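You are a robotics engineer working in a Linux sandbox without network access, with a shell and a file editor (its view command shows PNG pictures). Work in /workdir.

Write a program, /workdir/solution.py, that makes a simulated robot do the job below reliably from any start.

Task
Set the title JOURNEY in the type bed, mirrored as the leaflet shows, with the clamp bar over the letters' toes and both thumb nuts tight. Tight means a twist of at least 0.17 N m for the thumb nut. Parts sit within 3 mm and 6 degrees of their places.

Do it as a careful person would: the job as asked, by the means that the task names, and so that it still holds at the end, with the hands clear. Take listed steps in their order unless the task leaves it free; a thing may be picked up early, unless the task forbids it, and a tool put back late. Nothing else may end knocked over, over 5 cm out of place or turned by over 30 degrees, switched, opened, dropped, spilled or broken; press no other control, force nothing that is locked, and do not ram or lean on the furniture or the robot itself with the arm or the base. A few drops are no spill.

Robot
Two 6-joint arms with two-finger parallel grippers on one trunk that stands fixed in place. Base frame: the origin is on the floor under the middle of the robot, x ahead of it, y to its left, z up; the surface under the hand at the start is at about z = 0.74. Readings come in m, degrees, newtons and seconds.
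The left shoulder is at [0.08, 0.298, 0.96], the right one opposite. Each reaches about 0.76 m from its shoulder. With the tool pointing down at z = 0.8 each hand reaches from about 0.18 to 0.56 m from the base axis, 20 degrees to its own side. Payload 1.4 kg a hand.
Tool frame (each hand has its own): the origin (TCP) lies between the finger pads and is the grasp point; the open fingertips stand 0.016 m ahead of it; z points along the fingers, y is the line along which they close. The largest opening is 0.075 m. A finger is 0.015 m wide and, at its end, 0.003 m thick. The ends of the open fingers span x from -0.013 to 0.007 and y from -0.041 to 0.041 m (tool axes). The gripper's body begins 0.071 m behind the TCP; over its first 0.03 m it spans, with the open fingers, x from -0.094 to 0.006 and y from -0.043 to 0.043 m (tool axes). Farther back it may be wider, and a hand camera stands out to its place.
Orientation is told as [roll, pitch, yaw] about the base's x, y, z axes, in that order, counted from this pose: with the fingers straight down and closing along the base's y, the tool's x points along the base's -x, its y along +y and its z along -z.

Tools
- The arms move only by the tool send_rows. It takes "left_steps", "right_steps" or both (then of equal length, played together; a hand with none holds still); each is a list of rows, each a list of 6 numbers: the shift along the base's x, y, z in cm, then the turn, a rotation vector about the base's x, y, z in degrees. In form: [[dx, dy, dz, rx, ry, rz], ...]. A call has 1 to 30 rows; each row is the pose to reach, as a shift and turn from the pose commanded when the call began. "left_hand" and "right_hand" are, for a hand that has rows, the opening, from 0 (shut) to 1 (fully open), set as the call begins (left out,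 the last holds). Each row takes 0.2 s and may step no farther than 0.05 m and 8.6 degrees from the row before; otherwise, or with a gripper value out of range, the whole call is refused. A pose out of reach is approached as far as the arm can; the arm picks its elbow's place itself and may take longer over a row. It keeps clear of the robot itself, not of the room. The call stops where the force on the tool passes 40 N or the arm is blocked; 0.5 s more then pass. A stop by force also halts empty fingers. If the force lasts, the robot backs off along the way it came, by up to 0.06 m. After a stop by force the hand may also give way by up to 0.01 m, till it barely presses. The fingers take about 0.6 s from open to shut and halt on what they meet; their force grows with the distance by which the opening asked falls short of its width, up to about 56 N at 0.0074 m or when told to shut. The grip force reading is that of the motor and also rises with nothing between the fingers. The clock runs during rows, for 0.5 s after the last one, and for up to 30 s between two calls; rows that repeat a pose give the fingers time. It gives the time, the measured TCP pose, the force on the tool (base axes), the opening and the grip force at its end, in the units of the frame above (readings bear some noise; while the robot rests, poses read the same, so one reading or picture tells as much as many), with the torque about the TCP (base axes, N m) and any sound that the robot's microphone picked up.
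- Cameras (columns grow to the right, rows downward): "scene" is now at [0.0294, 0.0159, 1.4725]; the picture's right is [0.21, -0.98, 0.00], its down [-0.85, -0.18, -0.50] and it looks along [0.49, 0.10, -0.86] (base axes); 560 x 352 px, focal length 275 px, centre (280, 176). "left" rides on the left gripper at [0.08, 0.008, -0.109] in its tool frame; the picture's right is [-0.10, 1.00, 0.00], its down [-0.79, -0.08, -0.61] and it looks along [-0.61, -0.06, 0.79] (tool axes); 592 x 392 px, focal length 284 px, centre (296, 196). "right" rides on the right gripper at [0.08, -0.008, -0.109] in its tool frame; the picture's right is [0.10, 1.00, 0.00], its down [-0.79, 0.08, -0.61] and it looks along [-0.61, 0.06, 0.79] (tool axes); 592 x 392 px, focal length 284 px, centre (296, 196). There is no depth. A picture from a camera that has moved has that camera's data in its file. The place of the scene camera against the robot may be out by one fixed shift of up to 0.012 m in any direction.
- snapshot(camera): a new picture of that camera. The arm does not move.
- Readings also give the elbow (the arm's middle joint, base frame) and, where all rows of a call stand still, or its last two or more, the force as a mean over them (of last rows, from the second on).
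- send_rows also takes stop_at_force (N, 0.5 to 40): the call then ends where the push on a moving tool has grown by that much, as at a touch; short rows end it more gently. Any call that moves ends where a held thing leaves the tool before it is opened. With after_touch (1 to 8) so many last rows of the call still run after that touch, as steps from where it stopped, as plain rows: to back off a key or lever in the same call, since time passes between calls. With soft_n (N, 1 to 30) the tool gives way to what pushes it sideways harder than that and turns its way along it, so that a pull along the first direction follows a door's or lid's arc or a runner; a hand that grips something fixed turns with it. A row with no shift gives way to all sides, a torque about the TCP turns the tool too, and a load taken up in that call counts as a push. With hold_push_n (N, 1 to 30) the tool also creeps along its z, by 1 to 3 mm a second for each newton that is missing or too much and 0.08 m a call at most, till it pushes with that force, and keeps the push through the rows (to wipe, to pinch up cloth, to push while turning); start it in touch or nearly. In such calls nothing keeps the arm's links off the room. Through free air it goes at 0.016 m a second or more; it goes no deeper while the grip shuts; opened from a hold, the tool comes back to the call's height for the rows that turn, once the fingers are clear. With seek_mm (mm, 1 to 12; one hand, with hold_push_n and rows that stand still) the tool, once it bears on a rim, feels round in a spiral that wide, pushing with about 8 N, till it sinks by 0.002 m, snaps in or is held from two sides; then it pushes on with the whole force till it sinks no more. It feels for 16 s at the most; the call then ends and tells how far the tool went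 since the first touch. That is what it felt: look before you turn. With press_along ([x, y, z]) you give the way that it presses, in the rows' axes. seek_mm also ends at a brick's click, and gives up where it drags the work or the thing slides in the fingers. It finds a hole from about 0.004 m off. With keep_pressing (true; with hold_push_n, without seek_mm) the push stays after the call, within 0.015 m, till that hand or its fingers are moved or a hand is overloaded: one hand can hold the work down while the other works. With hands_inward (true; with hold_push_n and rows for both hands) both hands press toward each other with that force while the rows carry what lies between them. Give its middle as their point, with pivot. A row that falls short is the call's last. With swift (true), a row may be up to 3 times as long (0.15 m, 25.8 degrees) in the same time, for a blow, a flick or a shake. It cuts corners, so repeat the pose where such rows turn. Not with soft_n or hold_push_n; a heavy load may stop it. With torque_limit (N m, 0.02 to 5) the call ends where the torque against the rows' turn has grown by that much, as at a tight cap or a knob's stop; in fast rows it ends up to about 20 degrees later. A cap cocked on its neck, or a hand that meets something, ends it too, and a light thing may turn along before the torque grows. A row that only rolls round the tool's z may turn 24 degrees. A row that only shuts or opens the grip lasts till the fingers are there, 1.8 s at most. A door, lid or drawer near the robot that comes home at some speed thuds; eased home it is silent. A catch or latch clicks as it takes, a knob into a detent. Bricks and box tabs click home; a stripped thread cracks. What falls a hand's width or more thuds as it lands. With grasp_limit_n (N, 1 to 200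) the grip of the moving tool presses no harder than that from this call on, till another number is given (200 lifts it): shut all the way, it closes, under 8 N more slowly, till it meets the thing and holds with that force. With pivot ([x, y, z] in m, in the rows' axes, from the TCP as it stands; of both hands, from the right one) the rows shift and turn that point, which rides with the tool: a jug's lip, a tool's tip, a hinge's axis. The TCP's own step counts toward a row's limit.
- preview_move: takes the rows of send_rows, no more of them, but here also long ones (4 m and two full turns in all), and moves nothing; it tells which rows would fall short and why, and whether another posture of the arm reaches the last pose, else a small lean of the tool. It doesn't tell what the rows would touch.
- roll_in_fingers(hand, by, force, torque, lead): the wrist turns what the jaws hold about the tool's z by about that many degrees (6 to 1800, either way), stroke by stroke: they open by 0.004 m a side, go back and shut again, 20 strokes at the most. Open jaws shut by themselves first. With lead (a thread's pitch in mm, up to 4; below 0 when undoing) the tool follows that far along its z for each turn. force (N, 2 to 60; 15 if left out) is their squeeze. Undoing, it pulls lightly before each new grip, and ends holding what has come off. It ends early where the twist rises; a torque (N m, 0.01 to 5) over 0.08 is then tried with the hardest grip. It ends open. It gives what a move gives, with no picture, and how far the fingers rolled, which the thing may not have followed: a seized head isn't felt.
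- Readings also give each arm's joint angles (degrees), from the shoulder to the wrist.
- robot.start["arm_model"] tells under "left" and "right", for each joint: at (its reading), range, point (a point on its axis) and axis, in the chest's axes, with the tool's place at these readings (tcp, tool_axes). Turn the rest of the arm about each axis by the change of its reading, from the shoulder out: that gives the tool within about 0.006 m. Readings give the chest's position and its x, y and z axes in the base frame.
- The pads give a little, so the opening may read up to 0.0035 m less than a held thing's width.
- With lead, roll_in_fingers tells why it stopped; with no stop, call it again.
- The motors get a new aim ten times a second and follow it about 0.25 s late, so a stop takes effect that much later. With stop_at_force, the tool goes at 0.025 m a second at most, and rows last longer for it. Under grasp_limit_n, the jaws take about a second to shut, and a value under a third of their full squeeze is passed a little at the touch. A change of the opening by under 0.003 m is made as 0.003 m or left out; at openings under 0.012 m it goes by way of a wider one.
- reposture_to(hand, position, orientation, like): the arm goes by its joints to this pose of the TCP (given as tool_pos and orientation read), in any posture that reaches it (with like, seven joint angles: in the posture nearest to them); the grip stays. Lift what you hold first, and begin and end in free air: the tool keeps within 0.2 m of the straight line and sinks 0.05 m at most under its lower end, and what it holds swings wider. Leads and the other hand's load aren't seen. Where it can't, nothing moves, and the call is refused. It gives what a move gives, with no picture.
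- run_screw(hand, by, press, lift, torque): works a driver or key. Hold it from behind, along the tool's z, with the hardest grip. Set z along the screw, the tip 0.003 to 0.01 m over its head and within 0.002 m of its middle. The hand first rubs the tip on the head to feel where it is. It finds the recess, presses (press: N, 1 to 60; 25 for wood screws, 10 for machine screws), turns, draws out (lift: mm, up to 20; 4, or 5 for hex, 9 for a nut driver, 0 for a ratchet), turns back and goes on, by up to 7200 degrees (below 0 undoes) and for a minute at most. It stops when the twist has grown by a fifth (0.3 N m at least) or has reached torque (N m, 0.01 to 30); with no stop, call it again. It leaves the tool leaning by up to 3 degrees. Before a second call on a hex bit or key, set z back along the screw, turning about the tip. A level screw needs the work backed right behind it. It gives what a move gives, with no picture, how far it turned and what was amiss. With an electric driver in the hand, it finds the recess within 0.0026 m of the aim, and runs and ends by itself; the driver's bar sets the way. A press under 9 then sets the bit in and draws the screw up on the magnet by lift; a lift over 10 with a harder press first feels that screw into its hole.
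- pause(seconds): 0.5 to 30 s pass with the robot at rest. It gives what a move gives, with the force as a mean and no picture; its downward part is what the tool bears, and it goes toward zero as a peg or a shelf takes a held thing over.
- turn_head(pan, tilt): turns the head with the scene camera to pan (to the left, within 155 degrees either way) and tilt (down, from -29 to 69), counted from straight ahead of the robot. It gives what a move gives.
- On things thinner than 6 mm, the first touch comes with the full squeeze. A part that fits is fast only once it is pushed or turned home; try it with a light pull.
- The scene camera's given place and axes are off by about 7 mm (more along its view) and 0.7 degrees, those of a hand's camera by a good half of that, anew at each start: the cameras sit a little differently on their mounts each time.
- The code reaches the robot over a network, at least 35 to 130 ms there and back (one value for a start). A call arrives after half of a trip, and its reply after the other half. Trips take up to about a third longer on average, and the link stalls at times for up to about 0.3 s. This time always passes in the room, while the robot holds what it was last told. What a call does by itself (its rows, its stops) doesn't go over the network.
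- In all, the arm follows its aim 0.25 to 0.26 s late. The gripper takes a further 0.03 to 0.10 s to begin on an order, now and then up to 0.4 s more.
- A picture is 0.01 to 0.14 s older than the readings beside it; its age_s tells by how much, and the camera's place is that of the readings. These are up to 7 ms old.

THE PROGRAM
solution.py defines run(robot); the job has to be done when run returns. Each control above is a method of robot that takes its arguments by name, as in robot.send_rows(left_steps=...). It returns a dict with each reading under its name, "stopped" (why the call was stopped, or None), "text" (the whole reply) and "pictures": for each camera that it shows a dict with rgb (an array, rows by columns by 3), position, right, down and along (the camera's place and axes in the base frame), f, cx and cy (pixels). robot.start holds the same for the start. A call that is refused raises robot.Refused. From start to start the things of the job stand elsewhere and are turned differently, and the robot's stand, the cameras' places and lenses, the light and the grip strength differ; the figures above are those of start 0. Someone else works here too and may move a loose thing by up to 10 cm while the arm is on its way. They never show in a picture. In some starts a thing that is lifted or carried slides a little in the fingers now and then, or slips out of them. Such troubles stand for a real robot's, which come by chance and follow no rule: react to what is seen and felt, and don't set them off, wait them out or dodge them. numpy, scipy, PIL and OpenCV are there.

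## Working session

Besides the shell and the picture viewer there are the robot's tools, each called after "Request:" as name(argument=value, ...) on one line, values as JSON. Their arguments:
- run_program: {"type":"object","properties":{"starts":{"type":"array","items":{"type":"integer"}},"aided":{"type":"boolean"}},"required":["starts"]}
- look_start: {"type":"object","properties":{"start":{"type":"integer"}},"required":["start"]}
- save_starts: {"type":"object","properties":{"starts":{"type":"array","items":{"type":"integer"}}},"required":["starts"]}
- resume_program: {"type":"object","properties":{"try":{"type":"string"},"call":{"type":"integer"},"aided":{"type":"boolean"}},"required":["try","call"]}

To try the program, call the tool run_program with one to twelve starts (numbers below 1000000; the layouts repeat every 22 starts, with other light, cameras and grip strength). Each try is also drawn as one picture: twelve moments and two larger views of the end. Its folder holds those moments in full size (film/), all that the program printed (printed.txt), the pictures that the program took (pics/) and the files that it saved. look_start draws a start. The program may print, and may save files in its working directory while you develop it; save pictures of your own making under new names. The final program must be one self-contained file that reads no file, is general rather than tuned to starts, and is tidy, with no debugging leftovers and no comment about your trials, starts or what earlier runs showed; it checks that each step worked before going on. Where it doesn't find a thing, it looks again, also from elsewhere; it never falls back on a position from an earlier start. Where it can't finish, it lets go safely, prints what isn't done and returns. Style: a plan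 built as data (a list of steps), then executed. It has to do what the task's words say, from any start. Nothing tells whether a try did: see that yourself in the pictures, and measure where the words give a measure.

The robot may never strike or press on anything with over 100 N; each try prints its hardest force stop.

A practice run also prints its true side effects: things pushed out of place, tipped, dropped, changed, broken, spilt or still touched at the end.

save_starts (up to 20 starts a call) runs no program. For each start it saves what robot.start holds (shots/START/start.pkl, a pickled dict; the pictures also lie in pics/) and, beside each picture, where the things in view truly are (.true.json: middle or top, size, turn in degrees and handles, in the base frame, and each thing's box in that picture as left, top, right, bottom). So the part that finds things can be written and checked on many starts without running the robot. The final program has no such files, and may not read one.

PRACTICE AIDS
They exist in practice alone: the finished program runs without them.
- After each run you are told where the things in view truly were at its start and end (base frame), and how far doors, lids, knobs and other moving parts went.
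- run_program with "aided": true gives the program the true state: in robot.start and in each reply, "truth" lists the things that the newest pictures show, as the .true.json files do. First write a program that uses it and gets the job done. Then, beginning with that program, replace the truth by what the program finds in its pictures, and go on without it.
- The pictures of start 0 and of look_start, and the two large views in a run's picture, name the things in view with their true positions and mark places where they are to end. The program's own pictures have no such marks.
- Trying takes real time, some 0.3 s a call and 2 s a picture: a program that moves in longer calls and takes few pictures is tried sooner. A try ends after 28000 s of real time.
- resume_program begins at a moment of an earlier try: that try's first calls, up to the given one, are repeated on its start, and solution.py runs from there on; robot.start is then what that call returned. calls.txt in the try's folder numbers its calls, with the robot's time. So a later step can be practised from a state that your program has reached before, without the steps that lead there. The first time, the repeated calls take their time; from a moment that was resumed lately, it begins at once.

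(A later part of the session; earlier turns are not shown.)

```bash
cd /workdir && cat src/e_calibration.py src/f_overview.py src/g_finding.py
```

```text
# ---------------------------------------------------------------- learning the arms' errors from the type bed

ZERO_SPREAD = np.array([1.3, 0.8, 1.0, 1.8, 1.8, 2.2])
BED_SEEN = 0.52


def sight_bed(view, tool, bed, radius, flips):
    """Finds the bed in a picture from a hand that may be tilted by some degrees against its readings."""
    wrist = move(*at(tool, (0, 0, -150)))
    leans = [move()] + [wrist @ lean(toward, 4) @ inv(wrist) for toward in range(0, 360, 60)]
    guesses = [error @ bed @ rz(flip + turn) for error in leans for flip in flips for turn in (-4, 0, 4)]
    return view.search(SHAPES["bed"], guesses, disc(radius, 3, range(-12, 13, 6)), belief(3, 15), 4 * len(flips))[0]


class Sighting:
    """The bed's pose against a hand's camera, with the joints' readings at that moment."""

    def __init__(self, arm, view, fit):
        self.arm, self.joints, self.seen = arm, inverse(arm.side, arm.read), inv(view.camera) @ fit.pose
        lever = np.eye(6)
        lever[3:, :3] = np.radians(np.cross(np.eye(3), fit.pose[:3, 3] - view.eye)).T
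        spread = 12 * np.linalg.inv(fit.information) + lever @ np.linalg.inv(belief(0.25, 1.3)) @ lever.T
        self.weight = np.linalg.inv(np.linalg.cholesky(spread))

    def misfit(self, zero, bed):
        return self.weight @ apart(forward(self.arm.side, self.joints + zero) @ self.arm.mount @ self.seen, bed)


def reconcile(arms, sightings, rough):
    """Sets the joint zeros that make all sightings agree; gives the bed's pose and each sighting's misfit."""
    def bed_at(values):
        return move(*values[:2]) @ rough @ rz(values[2])

    def misfits(values):
        zeros = dict(zip(arms, values[3:].reshape(-1, 6)))
        return np.concatenate([sighting.misfit(zeros[sighting.arm], bed_at(values)) for sighting in sightings]
                              + [zero / ZERO_SPREAD for zero in zeros.values()] + [values[:3] / (12, 12, 0.8)])

    best = optimize.least_squares(misfits, np.zeros(3 + 6 * len(arms)), loss="soft_l1", f_scale=2, max_nfev=20)
    for arm, zero in zip(arms, best.x[3:].reshape(-1, 6)):
        arm.zero = zero
    return bed_at(best.x), length(best.fun[:6 * len(sightings)].reshape(-1, 6))

# ---------------------------------------------------------------- the table as the scene camera shows it

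def round_kernel(radius):
    return cv2.getStructuringElement(cv2.MORPH_ELLIPSE, (2 * radius + 1, 2 * radius + 1))


def opened(mask, radius):
    return cv2.morphologyEx(mask.astype(np.uint8), cv2.MORPH_OPEN, round_kernel(radius)) > 0


def largest_patch(mask):
    labels, _ = ndimage.label(mask)
    return labels == 1 + np.bincount(labels.ravel(), minlength=2)[1:].argmax()


class Overview:
    """Rough places of the bed and the boards, the spots where small things lie, and where the free table ends."""

    CELL, CORNER = 3.0, np.array([186.0, -720.0])
    CELLS = np.insert(np.moveaxis(np.mgrid[:235, :480], 0, -1) * CELL + CORNER, 2, TABLE + 4, -1)

    def __init__(self, picture, error):
        axes = np.array([picture["right"], picture["down"], picture["along"]]).T
        self.view = View(picture, error @ pose(axes, 1000 * np.array(picture["position"])))
        x, y = self.CELLS[..., 0], self.CELLS[..., 1]
        logs = np.log(sample(self.view.colour, self.view.pixels(self.CELLS)) + 1)
        logs -= np.median(logs[(x > 240) & (x < 600) & (np.abs(y) < 450)], 0)
        warmth, light = logs[..., 0] - logs[..., 2], logs.mean(-1)
        smooth = ndimage.gaussian_gradient_magnitude(light, 1) < 0.022
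        plain = opened(self.view.shows(self.CELLS) & smooth & (np.abs(warmth) < 0.16) & (light > -0.6), 3)
        hull = cv2.convexHull(cv2.findNonZero(largest_patch(plain).astype(np.uint8)))
        table = cv2.fillConvexPoly(np.zeros(plain.shape, np.uint8), hull, 1) > 0
        wood, dark = table & (warmth > 0.25), table & (warmth < 0.25) & (light < -0.55)
        self.things, covered = [], np.zeros(plain.shape, bool)
        for name, mask in (("bed", dark), *((board, wood) for board in BOARDS)):
            for thing in self.rectangles(mask & ~covered, name):
                self.things.append(thing)
                covered |= thing.distance(self.CELLS) < 20
        labels, _ = ndimage.label(opened(~largest_patch(plain | covered), 12))
        beyond = np.isin(labels, np.r_[labels[-1], labels[:, 0], labels[:, -1]]) & (labels > 0)
        self.room = self.CELL * (3 + ndimage.distance_transform_edt(~beyond) - ndimage.distance_transform_edt(beyond))
        cells = self.CELLS[opened(wood, 1) & (self.room > 6) & (x > 220)]
        _, groups = np.unique(cells // 30, axis=0, return_inverse=True)
        self.spots = np.array([cells[groups == group].mean(0) + (0, 0, 10) for group in set(groups)]).reshape(-1, 3)

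    def rectangles(self, mask, name):
        """This flat, four-sided thing where it covers the mask best, if it does so anywhere."""
        size = np.ptp(SHAPES[name].corners[:, :2], axis=0)
        coarse = cv2.blur(mask.astype(np.float32), (2, 2))[::2, ::2]
        around = np.moveaxis(np.mgrid[-27:28, -27:28], 0, -1) * 2 * self.CELL
        found = []
        for turn in range(0, 180, 3):
            outside = (np.abs(around @ rz(turn)[:2, :2]) - size / 2).max(-1)
            template = np.where(outside < 0, 1, -0.7 * (outside < 15)) / (outside < 0).sum()
            match = cv2.filter2D(coarse, -1, template.astype(np.float32), borderType=cv2.BORDER_CONSTANT)
            found.append((match.max(), turn, *np.unravel_index(match.argmax(), match.shape)))
        match, turn, row, column = max(found)
        guesses = [move(*self.CELLS[2 * row, 2 * column, :2], TABLE) @ rz(turn + quarter) for quarter in (0, 90)]
        fits = self.view.search(SHAPES[name], guesses, disc(9, 1.5), belief((0.1, 0.1, 3), (6, 6, 0.1)), 2, (2, 1, 1))
        return [Thing(name, level(fits[0].pose, TABLE))] if match > 0.45 else []

    def room_at(self, points):
        """How far places are from whatever stands tall at the table's back, or from the table's end."""
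        cells = np.round((points[..., :2] - self.CORNER) / self.CELL).astype(int)
        return self.room[tuple(np.moveaxis(np.clip(cells, 0, np.subtract(self.room.shape, 1)), -1, 0))]

# ---------------------------------------------------------------- finding things in a hand camera's picture

FLAT = belief((0.5, 0.5, 4), (8, 8, 2))         # how well the pose of a thing is known that lies flat
ASKEW = belief(6, 4)
SURE = 0.72                                     # the score from which a fit is believed
WINDOW = np.insert(np.moveaxis(np.mgrid[-11:12, -11:12], 0, -1).reshape(-1, 2) * 1.5, 2, 0, 1)
GLYPH_TURNS = list(itertools.product(WIDTHS, range(0, 360, 10)))


@functools.cache
def glyph_templates():
    """For each letter and turn: which points of the window lie on its face, and the pattern of ink there."""
    faces, patterns = [], []
    for name, turn in GLYPH_TURNS:
        points = at(rz(-turn), WINDOW)[:, :2]
        face = (np.abs(points) < (WIDTHS[name] / 2 - 0.5, HALF_DEPTH - 0.5)).all(1)
        ink = SHAPES[name].marks[0].inked(points)
        faces.append(face)
        patterns.append(unit(face * (ink - ink[face].mean())))
    return np.array(faces, np.float32).T, np.array(patterns, np.float32).T


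def laid_flat(name, frame):
    """The nearest pose in which this thing can rest on a level top, and how many degrees away that is."""
    upwards = np.array([rest[2, :3] for rest in RESTS[name]])
    if name == "nut":
        upwards = np.c_[np.outer(length(upwards[:, :2]), unit(frame[2, :2])), upwards[:, 2]]
    upward = frame[:3, :3] @ upwards[(upwards @ frame[2, :3]).argmax()]
    off = math.degrees(math.acos(min(1.0, upward[2])))
    middle = move(*at(frame, SHAPES[name].middle))
    return middle @ lean(math.degrees(math.atan2(upward[1], upward[0])), -off) @ inv(middle) @ frame, off


class Finder:
    """Looks for the loose things in one view, given the flat things that they may lie on."""

    def __init__(self, view, flat_things, overview, thorough=False):
        self.view, self.flat, self.overview, self.thorough = view, flat_things, overview, thorough

    def cells(self):
        cells = np.insert(np.moveaxis(np.mgrid[-130:131, -130:131], 0, -1) * 2.0 + self.view.eye[:2], 2, 0, -1)
        cells[..., 2] = ndimage.uniform_filter(floor_at(cells, self.flat), 7) + 12
        return cells

    def peaks(self, mask, radius, least):
        """Places over the table at which a disc of this radius is well filled by the mask, the fullest first."""
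        kernel = round_kernel(radius // 2).astype(np.float32)
        filled = sample(mask.astype(np.float32) * self.view.free, self.view.pixels(self.cells))
        filled *= (self.overview.room_at(self.cells) > 0) & (self.cells[..., 0] > 205)
        filled = cv2.GaussianBlur(cv2.filter2D(filled, -1, kernel / kernel.sum()), (0, 0), 2)
        tops = (filled == ndimage.maximum_filter(filled, 11)) & (filled > least)
        spots = self.cells[tops][np.argsort(-filled[tops])]
        return [spot for spot in spots if self.view.has(spot, 9)]

    def grounded(self, name, frame):
        """Slides a pose along the line of sight until it rests on what is under it; also gives the trust in it."""
        laid, off = laid_flat(name, frame)
        middle, corners = at(frame, SHAPES[name].middle), at(frame, SHAPES[name].corners)
        may_lean = self.thorough or np.ptp(floor_at(middle + (corners - middle) * 1.2, self.flat)) > 0
        frame, trust = (frame, ASKEW) if may_lean and off > (2 if name == "bar" else 9) else (laid, FLAT)
        middle, corners = at(frame, SHAPES[name].middle), at(frame, SHAPES[name].corners)
        lowest = corners[:, 2].min()
        bearing = middle + (corners - middle) * 0.3 if trust is FLAT else corners[corners[:, 2] < lowest + 3]
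        drop = lowest - np.sort(floor_at(bearing, self.flat))[len(bearing) // 2]
        return move(*(middle - self.view.eye) * drop / (self.view.eye[2] - middle[2])) @ frame, trust

    def fitted(self, name, frame, trust, reaches=(2, 1.5, 1, 1)):
        shape = SHAPES[name]
        fit = self.view.fit(shape, frame, trust, reaches)
        mark = shape.mark_facing(at(inv(fit.pose), self.view.eye))
        ink = self.view.ink_match(mark, fit.pose) - (0.75 if name == "nut" else 0.55) if mark else 0
        unlikely = 0.06 * (laid_flat(name, fit.pose)[1] > 4)
        score = fit.score + 0.12 if name == "bar" else fit.score * min(1.0, fit.shown / 0.8) + 0.5 * ink
        return Thing(name, fit.pose, score, fit.evidence * (1 - unlikely) + 120 * ink)

    def refined(self, name, frame):
        return self.fitted(name, *self.grounded(name, frame))

    def best_of(self, guesses, radius, keep):
        """Scans (name, pose) guesses, fits the most promising ones and gives the best two, refined."""
        shifts = disc(radius, 1.5)
        rough = []
        for name, frame in guesses:
            frame, trust = self.grounded(name, frame)
            rough.append((*self.view.scan(SHAPES[name], frame, shifts, 60), name, trust))
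        rough.sort(key=lambda entry: -entry[1])
        fits = ranked(self.fitted(name, frame, trust, (3, 2, 2, 1.5, 1)) for frame, _, name, trust in rough[:keep])
        return ranked(self.refined(thing.name, thing.pose) for thing in fits[:2])

    def leans_at(self, spot):
        """How a thing there may lean on the edge of something flat."""
        around = disc(18, 3)
        heights = floor_at(spot + around, self.flat)
        uphill = (heights - heights.mean()) @ around
        return [lean(math.degrees(math.atan2(uphill[1], uphill[0])), -20)] if np.ptp(heights) > 3 else []

    def read_letter(self, spot):
        """The letters that may stand or lean face up about this spot, going by the pattern of ink."""
        faces, patterns = glyph_templates()
        middles, guesses = disc(16.5, 1.5), []
        for leaning in [move()] + self.leans_at(spot):
            plane = move(*spot) @ leaning @ move(z=11)
            colour = sample(self.view.colour, self.view.pixels(at(plane, middles[:, None] + WINDOW)))
            ink = colour[..., 2] - 1.5 * colour[..., 0]
            ink -= ink.mean()
            match = ink @ patterns / np.sqrt(np.maximum(ink ** 2 @ faces - (ink @ faces) ** 2 / faces.sum(0), 1))
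            names = []
            for index in np.argsort(-match.max(0))[:12]:
                name, turn = GLYPH_TURNS[index]
                if name not in names and len(names) < 3 and match[:, index].max() > 0.45:
                    names.append(name)
                    face = plane @ move(*middles[match[:, index].argmax()])
                    guesses += [(name, face @ rz(turn + flip) @ move(z=-FACE))
                                for flip in ((0, 180) if name in "ONS" else (0,))]
        return self.best_of(guesses, 3, 8)

    def tumbled(self, name, spot, rotations, radius=7.5, keep=8):
        middle = SHAPES[name].middle
        return self.best_of([(name, move(*spot - at(turn, middle)) @ turn) for turn in rotations], radius, keep)

    def letter_at(self, spot):
        found = self.read_letter(spot)
        if not found or found[0].score < 0.85:
            leans = [move()] + ([lean(toward, 22) for toward in range(0, 360, 60)] if self.thorough else [])
            blocks = self.tumbled("letter 20 wide", spot, [leaning @ rz(turn) @ rest for leaning in leans
                                                           for turn in range(0, 360, 15) for rest in RESTS["J"][1:]])
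            for block in blocks:
                found += [self.refined(name, self.as_width(block, name)) for name in UNREAD]
        return ranked(found)[0]

    @staticmethod
    def as_width(block, name):
        """The pose of a letter of another width that has the same upper side."""
        return block.pose @ move(round(block.pose[2, 0]) * (LETTERS[block.name] - LETTERS[name]) / 2)

    def nut_at(self, spot):
        found = self.tumbled("nut", spot, [move(), ry(180)])
        if found[0].score < 0.85:
            askew = [rz(turn) @ ry(slope) for slope in (22, 48, 68, 90, 112, 135, 158) for turn in range(0, 360, 20)]
            found += self.tumbled("nut", spot, askew, 3, len(askew))
        return ranked(found)[0]

    def bar_at(self, knob):
        guesses = [move(*self.view.on_plane(self.view.pixels(knob), TABLE + height + 20)) @ rz(turn) @ ry(pitch)
                   @ move(z=-20) for height, pitch in ((0, 0), (8, 0), (6, 4), (6, -4)) for turn in range(0, 180, 3)]
        return self.refined("bar", self.view.search(SHAPES["bar"], guesses, disc(4, 2), ASKEW, 4)[0].pose)

    def again(self, thing, others):
        """A known thing, looked for close to where it was."""
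        finder = Finder(self.view.behind(others), self.flat, self.overview, self.thorough)
        same = finder.best_of([(thing.name, thing.pose)], 7.5, 1)[0]
        same.evidence *= 1.15 if thing.name == "nut" else 1.04
        return ranked([same, finder.nut_at(thing.middle)])[0] if thing.name == "nut" else same

    def things(self, known):
        """Everything loose that shows in the view, apart from the known things."""
        red, green, _ = np.moveaxis(np.log(self.view.colour), -1, 0)
        knob = red - green > 0.6
        brass = (self.view.colour[..., 1] - 17) > 2.6 * (self.view.colour[..., 2] - 17)
        warm = (self.view.warmth > 0.33) & (self.view.free > 0)
        off_board = self.view.without([thing for thing in self.flat if thing.name in BOARDS]).free > 0
        dim = green < (np.percentile(green[warm & ~off_board], 65) - 0.3 if (warm & ~off_board).any() else 0)
        letter = np.where(off_board, warm, dim & ndimage.maximum_filter(warm, 7))
        letter &= ~ndimage.maximum_filter(knob | brass, 3)
        found = []
        for mask, radius, least, most, thing_at in ((knob, 8, 0.4, 1, self.bar_at), (brass, 12, 0.4, 4, self.nut_at),
                                                    (letter, 12, 0.3, 14, self.letter_at)):
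            covers = [thing for thing in known + found if mask is not brass or thing.name == "nut"]
            for spot in self.peaks(mask & (self.view.without(covers).free > 0), radius, least)[:most]:
                if all(thing.distance(spot) > 5 for thing in found if thing.score > SURE):
                    found.append(thing_at(spot))
        return found
```

```bash
cd /workdir && cat src/h_bench.py src/i_grips.py src/j_handling.py
```

```text
# ---------------------------------------------------------------- what is known about the table

DOUBTFUL = 0.55


def arm_for(name):
    return "left" if name in LETTERS else "right"


def same_place(a, b):
    return min(a.distance(b.middle), b.distance(a.middle)) < 2


class Bench:
    """The robot's arms and the things on the table, kept up to date from the pictures."""

    def __init__(self, robot):
        self.robot = robot
        self.arms = {side: Arm(robot, side) for side in SIDES}
        self.overview, self.scene_error = None, move()
        self.bed, self.bed_home, self.boards = None, None, []
        self.loose = []         # things lying about
        self.parts = {}         # what has been set on the bed, in the bed's frame
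        self.lost = []          # places from which things have gone

    @property
    def flat(self):
        return [self.bed] + self.boards

    @property
    def mounted(self):
        return [Thing(part.name, self.bed.pose @ part.pose) for part in self.parts.values()]

    def on_bed(self, place):
        return floor_at(place, [self.bed]) > TABLE + FEET

    def dismount(self, key):
        """Counts a part as loose again."""
        part = self.parts.pop(key)
        self.loose.append(Thing(part.name, self.bed.pose @ part.pose, SURE + 0.01))

    def use(self, side):
        """One arm, with the other out of its way."""
        for arm in self.arms.values():
            if arm.side != side:
                arm.park()
        return self.arms.get(side)

    def scene_picture(self):
        self.use(None)
        self.robot.turn_head(pan=0, tilt=54)
        return self.robot.snapshot(camera="scene")["pictures"]["scene"]

    def clearance(self, points, without=None):
        """For each set of points: how near it comes to the table or anything on it."""
        nearest = points[..., 2] - TABLE
        low = nearest < 50
        for thing in self.flat + self.mounted + [thing for thing in self.loose if thing is not without]:
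            near = low & (np.abs(points[..., :2] - thing.middle[:2]).max(-1) < thing.shape.radius + 25)
            nearest[near] = np.minimum(nearest[near], thing.distance(points[near]))
        return nearest.min(-1)

    def crowding(self, points):
        """What it costs to come this near to the leaflet and the box, which lean or end lower down."""
        room = self.overview.room_at(points) + 0.3 * (points[..., 2] - TABLE)
        return np.maximum(0, 20 - room.min(-1)) / 6

    def strain(self, arm, tools, gaps, without=None):
        """What it costs to have the hand at these poses, among the things; inf where it can't be."""
        costs = arm.strain(tools)
        gaps, open_to_choice = np.broadcast_to(gaps, costs.shape), np.argwhere(np.isfinite(costs))
        for batch in np.array_split(open_to_choice, 1 + len(open_to_choice) // 2000):
            batch = tuple(batch.T)
            points = hand_points(tools[batch], gaps[batch])
            costs[batch] += (squeeze(self.clearance(points, without) - 1, 5) + self.crowding(points)
                             + squeeze(arm.ahead_of_body(tools[batch]), 15))
        return costs

    def free_place(self, arm, thing):
        """A place on the bare table with room to turn this thing over."""
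        places = np.array(list(itertools.product(range(260, 480, 12), range(-60, 500, 12), [TABLE + 4])))
        places[:, 1] *= SIDES[arm.side]
        room = np.min([other.distance(places) for other in self.flat + self.loose if other is not thing]
                      + [self.overview.room_at(places)], 0)
        handy = length(places - (340, 170 * SIDES[arm.side], TABLE))
        return places[(np.minimum(room, 40 + thing.shape.radius) - 0.15 * handy).argmax()]

    def see_boards(self, view):
        for board in self.boards:
            if view.shows(view.edges_of(board.shape, board.pose)[0]).mean() > 0.2:
                guesses = [board.pose @ rz(turn + quarter) for turn in (-2, 0, 2) for quarter in (0, 90)]
                fit = view.search(board.shape, guesses, disc(24, 2), belief((0.5, 0.5, 1.5), (6, 6, 2)), 3)[0]
                if fit.score > 0.45 and fit.evidence > 0.8 * board.evidence:
                    board.pose, board.evidence = level(fit.pose, TABLE), fit.evidence

    def see_bed(self, view, arm, turns=range(-12, 13, 3)):
        """Brings the bed's pose up to date; it is looked for where it was, and all round in case it has been moved."""
        def best(around, turns, shifts, reaches):
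            screens = [Thing(part.name, around @ part.pose) for part in self.parts.values()]
            screens += [Thing(arm.load.name, arm.tool @ arm.load.pose)] if arm.load else []
            guesses = [level(around, around[2, 3]) @ rz(turn) for turn in turns]
            trust = belief((0.15, 0.15, 2), (5, 5, 1))
            return view.behind(screens).search(self.bed.shape, guesses, shifts, trust, 3, reaches)[0]

        rough = [best(level(self.bed.pose, TABLE), *extent, (4, 3, 2, 2))
                 for extent in (((-2, 0, 2), disc(9, 3)), (turns, disc(120, 3)))]
        fit = ranked(best(fit.pose, (0,), disc(2, 1), (2, 1.5, 1, 1)) for fit in rough)[0]
        if fit.score > BED_SEEN:
            self.bed.pose = fit.pose
        return fit.score > BED_SEEN

    def views_of_bed(self, arm, spot, distance):
        """Pictures of a spot on the bed, from one viewpoint after another; the bed's pose follows them."""
        been = []
        for _ in range(4):
            tools = self.viewpoints(arm, [at(self.bed.pose, spot)], distance)
            crosswise = np.abs(tools[:, :3, 1] @ self.bed.pose[:3, 0]) - tools[:, 2, 2]
            been.append(tools[(crosswise - sum(length(tools[:, :3, 3] - tool[:3, 3]) < 50 for tool in been)).argmax()])
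            arm.travel(been[-1])
            view = arm.view()
            if self.see_bed(view, arm) or self.see_bed(view, arm, range(0, 360, 3)):
                yield view

    def find_bed(self, arm):
        if not next(self.views_of_bed(arm, self.bed.shape.middle, 260), None):
            raise Trouble("the type bed is not to be seen")

    def see_load(self, view, arm):
        """Finds out how the held thing sits in the fingers; it can only have slid or turned along the pads."""
        tool, shape = arm.tool, arm.load.shape
        axes = np.kron(np.eye(2), tool[:3, :3])
        trust = axes @ belief((0.5, 6, 0.5), (4, 0.5, 4)) @ axes.T
        if arm.load.name not in LETTERS:
            trust = axes @ belief((0.5, 6, 3), (4, 0.5, 4)) @ axes.T
        guesses = [tool @ ry(turn) @ arm.load.pose for turn in (0, -8, 8, -16, 16)]
        fit = view.search(shape, guesses, disc(9, 1)[:, (0, 2, 1)] @ tool[:3, :3].T, trust, 4, (3, 2, 2, 1.5, 1, 1))[0]
        if fit.score < DOUBTFUL:
            raise Trouble(f"the {arm.load.name} doesn't sit in the fingers as it should")
        arm.load.pose = inv(tool) @ fit.pose

    def look(self, arm, focus=None, thorough=False):
        """Takes a picture and brings the loose things in it up to date, the one in focus in any case."""
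        view = arm.view()
        self.see_boards(view)
        finder = Finder(view, self.flat + self.mounted, self.overview, thorough)
        due = [thing for thing in self.loose if thing is focus or view.has(thing.middle, 16)]
        rivals = [finder.again(thing, self.mounted + [other for other in self.loose if other is not thing])
                  for thing in due]
        fresh = []
        for thing in ranked(rivals + finder.things(self.mounted)):
            if thing.score > DOUBTFUL and not any(same_place(thing, other) for other in fresh):
                fresh.append(thing)
        kept = []
        for old in self.loose:
            new = [thing for thing in fresh if same_place(thing, old)]
            if not new and old in due:
                self.lost += [old.middle] if old.score > SURE else []
            elif old is not focus and all(thing.score < min(SURE, old.score) for thing in new):
                kept.append(old)
        self.loose = kept + [thing for thing in fresh if not any(same_place(thing, old) for old in kept)]
        return view

    def viewpoints(self, arm, targets, distance):
        tools = np.concatenate([arm.viewpoints(target, distance) for target in targets])
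        tools = tools[self.crowding(hand_points(tools)) == 0]
        if not len(tools):
            raise Trouble(f"the {arm.side} camera can't be brought to look there")
        return tools

    def survey(self, arm, spots, enough=lambda: False, thorough=False):
        """Looks at all these spots, with as few pictures as will do."""
        while len(spots) and not enough():
            first = spots[length(spots - spots.mean(0)).argmax()]
            inward = unit(spots.mean(0) - first)
            try:
                tools = self.viewpoints(arm, [first + inward * step for step in (0, 30, 60)], 225)
            except Trouble:
                spots = spots[length(spots - first) > 1]
                continue
            cameras = tools @ arm.mount
            sights = spots - cameras[:, None, :3, 3]
            x, y, z = np.moveaxis(sights @ cameras[:, :3, :3], -1, 0)
            seen = (np.abs(x) < 0.75 * z) & (y > -0.55 * z) & (y < -0.2 * z) & (length(sights) < 290)
            worth = (1 + len(spots) * (length(spots - first) < 1)) * unit(sights)[..., 2] ** 2
            arm.travel(tools[(seen * worth).sum(1).argmax()], gap=FULL_GAP)
            view = self.look(arm, thorough=thorough)
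            spots = spots[[length(spot - first) > 1 and not view.has(spot, 24) for spot in spots]]

    def known(self, name):
        """The loose thing most surely of this name; or a letter of about its width that hasn't shown its face."""
        def fitness(thing):
            if thing.name in UNREAD and name in WIDTHS:
                return SURE + (thing.score - 1.2) / 10 - abs(UNREAD[thing.name] - WIDTHS[name]) / 200
            return thing.score * (thing.name == name)
        return max((thing for thing in self.loose if fitness(thing) > 0.62), key=fitness, default=None)

    def find(self, arm, name):
        """Looks for a thing round the places where something went missing, then over the whole table."""
        def found():
            return self.known(name) is not None
        while self.lost and not found():
            place = self.lost.pop()
            for radius in (40, 120):
                self.survey(arm, disc(radius, 40) + (*place[:2], TABLE + 14), found, radius < 100)
        for thorough in (False, True):
            if not found():
                spots = Overview(self.scene_picture(), self.scene_error).spots
                self.survey(self.use(arm.side), spots[SIDES[arm.side] * spots[:, 1] > -160], found, thorough)
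        if not found():
            raise Trouble(f"the {name} is not to be seen")
        return self.known(name)

# ---------------------------------------------------------------- choosing grips

REGRIP = 2.5        # what it costs to put a thing down and take it anew
PAD = np.array([(x, 0, z) for z in np.arange(TIP - 1, -6, -2) for back, front, _ in [finger_section(z)]
                for x in np.arange(front - 1, back, -2)])


class Grip(typing.NamedTuple):
    """Where the tool is in a thing's frame, and how wide the thing is there; the fields may be arrays of grips."""
    tool: np.ndarray
    width: np.ndarray
    cost: np.ndarray

    def pick(self, index):
        return Grip(*(field[index] for field in self))


def pinches(shape, lines, width, leans, asides, depths, least_area):
    """The grips that close along the y axes of these frames and leave enough of the pads on the shape."""
    tools = np.array([line @ ry(angle) @ DOWN @ move(aside, 0, depth - TIP)
                      for line in lines for angle in leans for aside in asides for depth in depths])
    area = 4 * np.min([(shape.distance(at_each(tools, PAD + (0, k * (width / 2 - 0.4), 0))) < 0).sum(1)
                       for k in (-1, 1)], 0)
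    tools, area = tools[area >= least_area], area[area >= least_area]
    clear = shape.distance(hand_points(tools, width + 5)).min(1)
    costs = 2 * least_area / area + np.maximum(0, 2.3 - clear)
    return Grip(tools, np.full(len(tools), float(width)), costs).pick(clear > 1.4)


@functools.cache
def grips_on(name):
    shape, all_round = SHAPES[name], range(0, 360, 10)
    if name == "bed":
        lines = [move(x, (REAR + REAR_BACK) / 2, FLOOR) @ rz(turn) for x in range(-56, 57, 14) for turn in (0, 180)]
        return pinches(shape, lines, REAR_BACK - REAR, range(-40, 41, 10), [0], (-3, -5, -7), 50)
    if name == "bar":
        lines = [move(z=19) @ rz(turn) for turn in range(0, 360, 15)]
        return pinches(shape, lines, 2 * KNOB_RADIUS, range(-40, 41, 10), (0, 2), (3, 6), 40)
    if name == "nut":
        lines = [move(z=(HUB_HEIGHT + NUT_HEIGHT) / 2) @ rz(turn) for turn in (0, 180)]
        return pinches(shape, lines, 2 * NUT_RADIUS, all_round, (0, 2), (-1, 1, 3, 5), 36)
    middle = move(z=BODY / 2)
    kinds = ((middle, 2 * HALF_DEPTH, (-3, 0, 3, 6), (-5, -2.5, 0, 3), 70),
             (middle @ rz(90), LETTERS[name], (0, 3), (-2, 1, 4), 70),
             (middle @ rx(90), BODY, (0, 3), (-2, 1, 4), 110),
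             (move(0, -TOE / 2, TOE_HEIGHT), 2 * HALF_DEPTH + TOE, (-3, 0, 3), (1, 4, 7), 50))
    return Grip(*map(np.concatenate, zip(*(pinches(shape, [line, line @ rz(180)], width, all_round, *others)
                                           for line, width, *others in kinds))))


def plan_grip(bench, arm, thing, goal_costs):
    """The pose by which to take a thing and the grip on it, and where to put it down if that grip won't do yet."""
    grips = grips_on(thing.name)

    def costs_at(frames):
        return bench.strain(arm, np.array(frames)[..., None, :, :] @ grips.tool, grips.width + OPENING, thing)

    frames = thing.alike_poses()
    pick_costs, onward, via = costs_at(frames) + grips.cost, goal_costs, None
    if thing.name in UNREAD or (pick_costs + goal_costs).min() > goal_costs.min() + grips.cost.min() + 1.5 * REGRIP:
        place = bench.free_place(arm, thing)
        slants = [move(), rx(14), rx(-14), ry(14), ry(-14)]
        drops = np.array([[resting(thing.shape, rz(turn) @ slant @ rest, place, TABLE) for slant in slants]
                          for turn in range(0, 360, 45) for rest in RESTS[thing.name][:4]])
        drop_costs = costs_at(drops) + np.minimum(np.arange(len(slants)), 1)[:, None]
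        for _ in range(3):
            via = drop_costs + (drop_costs[:, 0] + grips.cost + onward).min(1)[:, None, None] + REGRIP
            onward = np.minimum(goal_costs, via.min((0, 1)))
        if thing.name in UNREAD:
            onward = via.min((0, 1))
    spin, best = np.unravel_index((pick_costs + onward).argmin(), pick_costs.shape)
    if np.isinf(pick_costs[spin, best] + onward[best]):
        raise Trouble(f"the {arm.side} hand can't get at the {thing.name}")
    if onward[best] == goal_costs[best]:
        return frames[spin], grips.pick(best), None
    return frames[spin], grips.pick(best), drops.reshape(-1, 4, 4)[via[..., best].argmin()]

# ---------------------------------------------------------------- taking things and putting them down

def take(bench, arm, thing, frame, grip):
    """Takes a thing and lifts it; gives False if at a close look it lies otherwise than was thought."""
    arm.travel(frame @ grip.tool @ move(z=-STANDOFF), gap=grip.width + OPENING)
    bench.look(arm, thing)
    now = min((other for other in bench.loose if other.name == thing.name),
              key=lambda other: length(other.middle - thing.middle), default=None)
    if now is None:
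        return False
    turned, seen = min(((length(apart(alike, frame)[:3]), alike) for alike in now.alike_poses()), key=lambda p: p[0])
    tool = seen @ grip.tool
    if turned > 12 or length(now.middle - thing.middle) > 12 or arm.slack(tool) < -2:
        return False
    arm.reach(tool @ move(z=-22), 1.5)
    arm.reach(tool)
    bench.loose.remove(now)
    bench.lost.append(now.middle)
    arm.shut(grip.width)
    arm.load = Thing(thing.name, inv(grip.tool))
    arm.shift(np.r_[0, 0, 0, 0, 0, 36], 12)
    bench.see_load(arm.view(), arm)
    bench.lost.pop()
    return True


def put_down(bench, arm, frame):
    name = arm.load.name
    tool = frame @ inv(arm.load.pose)
    arm.travel(move(z=20) @ tool)
    arm.reach(move(z=0.5) @ tool, 1.5)
    arm.let_go()
    bench.loose.append(Thing(name, laid_flat(name, frame)[0], SURE))


def fetch(bench, name, goals):
    """Takes a thing so that it can go to one of these poses in the bed, turning it on the table first if need be."""
    arm = bench.use(arm_for(name))

    def goal_costs(grips):
        tools = bench.bed.pose @ np.array(goals)[:, None] @ grips.tool
        opened, shut = (bench.strain(arm, tools, grips.width + opening, thing) for opening in (OPENING, -3))
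        return (opened + np.minimum(shut, opened + 20)) / 2 + unfitness(name, inv(bench.bed.pose) @ tools, grips)

    for _ in range(10):
        thing = bench.find(arm, name)
        frame, grip, drop = plan_grip(bench, arm, thing, goal_costs(grips_on(thing.name)).min(0))
        if take(bench, arm, thing, frame, grip):
            if drop is None:
                return arm, goals[goal_costs(grip.pick(None)).argmin()]
            put_down(bench, arm, drop)
    raise Trouble(f"the {name} couldn't be taken the right way up")


def unfitness(name, tools, grips):
    """What it costs to bring a part to its place with the tool at these poses in the bed's frame."""
    along, upright = np.abs(tools[..., 0, 1]), -tools[..., 2, 2]
    if name in LETTERS:
        return np.where(along < 0.1, 8 * (1 - upright), np.inf)
    if name == "bar":
        return 3 * (1 - along) + 8 * (1 - upright)
    return np.where((upright > 0.999) & (np.abs(grips.tool[..., 0, 3]) < 0.5), 1 - along, np.inf)


def held_at(bench, arm):
    """The held part's pose in the bed's frame."""
    return inv(bench.bed.pose) @ arm.tool @ arm.load.pose


def tool_for(bench, arm, frame):
    return bench.bed.pose @ frame @ inv(arm.load.pose)


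def hover(bench, arm, goal):
    """Brings the held part to a pose in the bed's frame, going by pictures that show them both."""
    if length(apart(held_at(bench, arm), goal)[3:]) > 30:
        arm.travel(tool_for(bench, arm, goal))
    for _ in range(5):
        arm.reach(tool_for(bench, arm, goal), 2)
        view = arm.view()
        bench.see_load(view, arm)
        if not bench.see_bed(view, arm):
            bench.find_bed(arm)
            arm.travel(tool_for(bench, arm, goal))
            continue
        miss = apart(held_at(bench, arm), goal)
        if length(miss[3:]) < 3 and length(miss[:3]) < 2:
            return
    raise Trouble(f"the {arm.load.name} couldn't be lined up with the bed")


def work(bench, arm, shifts, step=4):
    """Moves a hand's aim through these shifts along the bed's axes; the soft joints let the part feel its way."""
    aims = [arm.aim]
    for shift in shifts:
        aims += between(aims[-1], move(*bench.bed.pose[:3, :3] @ shift) @ arm.aim, step)
    arm.send(aims[1:] + aims[-1:])


def caught(bench, arm):
    """Whether the held part has sunk into or onto something, so that it can't be pushed from side to side."""
    arm.ease(-1)
    places = [arm.read[:2, 3]]
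    for shift in (11, -22, 11):
        work(bench, arm, [(0, shift, 0)], 6)
        places.append(arm.read[:2, 3])
        if spatial.distance.pdist(places).max() > 7.5:
            return False
    return True


def feel_in(bench, arm, goal, offsets, is_in):
    """Sets the held part down at one offset after another from a pose in the bed's frame, till it sinks in."""
    hover(bench, arm, move(z=18) @ goal)
    for _ in range(3):
        hover(bench, arm, move(z=8) @ goal)
        arm.reach(tool_for(bench, arm, move(z=4) @ goal), 0.8)
        work(bench, arm, [(0, 0, -14)], 3)
        pressed, shift, drifts, top = arm.aim, np.zeros(3), [], 1.0
        for offset in [*sorted(offsets, key=length), None]:
            miss = apart(held_at(bench, arm), goal)[3:]
            if miss[2] < top - 2.3 and length(miss[:2]) < 6 and is_in():
                return
            drifts.append(miss * (1, 1, 0) - shift)
            if offset is not None:
                shift, top = offset - np.mean(drifts, 0), miss[2]
                arm.dab(move(*bench.bed.pose[:3, :3] @ shift) @ pressed, 18)
        arm.follow([move(z=20) @ arm.tool], 8)
    raise Trouble(f"the {arm.load.name} doesn't go into its place")


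def put_aside(bench, arm):
    """Puts the held thing down on the bare table."""
    arm.follow([arm.raised(arm.tool)], 15)
    name, frame = arm.load.name, arm.tool @ arm.load.pose
    place = bench.free_place(arm, arm.load)
    drops = np.array([resting(SHAPES[name], rz(turn) @ laid_flat(name, frame)[0], place, TABLE + 2)
                      for turn in range(0, 360, 15)])
    put_down(bench, arm, drops[bench.strain(arm, drops @ inv(arm.load.pose), FULL_GAP).argmin()])


def clear_away(bench, thing):
    """Takes a thing off the bed, by any grip, and puts it on the bare table."""
    arm = bench.use(arm_for(thing.name))
    frame, grip, _ = plan_grip(bench, arm, thing, np.zeros(len(grips_on(thing.name).cost)))
    if take(bench, arm, thing, frame, grip):
        put_aside(bench, arm)


def withdraw(bench, arm):
    """Eases a hand, puts down what it still holds, and brings it up clear of the table."""
    arm.rest()
    arm.ease()
    if arm.load and arm.gap > 8:
        put_aside(bench, arm)
    elif arm.load or arm.tool[2, 3] < TRAVEL_HEIGHT:
        bench.lost += [arm.tool[:3, 3]] if arm.load else []
        arm.let_go()


def recover(bench):
    for arm in bench.arms.values():
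        for _ in range(3):
            try:
                withdraw(bench, arm)
                break
            except (Trouble, bench.robot.Refused) as trouble:
                print(f"Withdrawing: {trouble}.")
```

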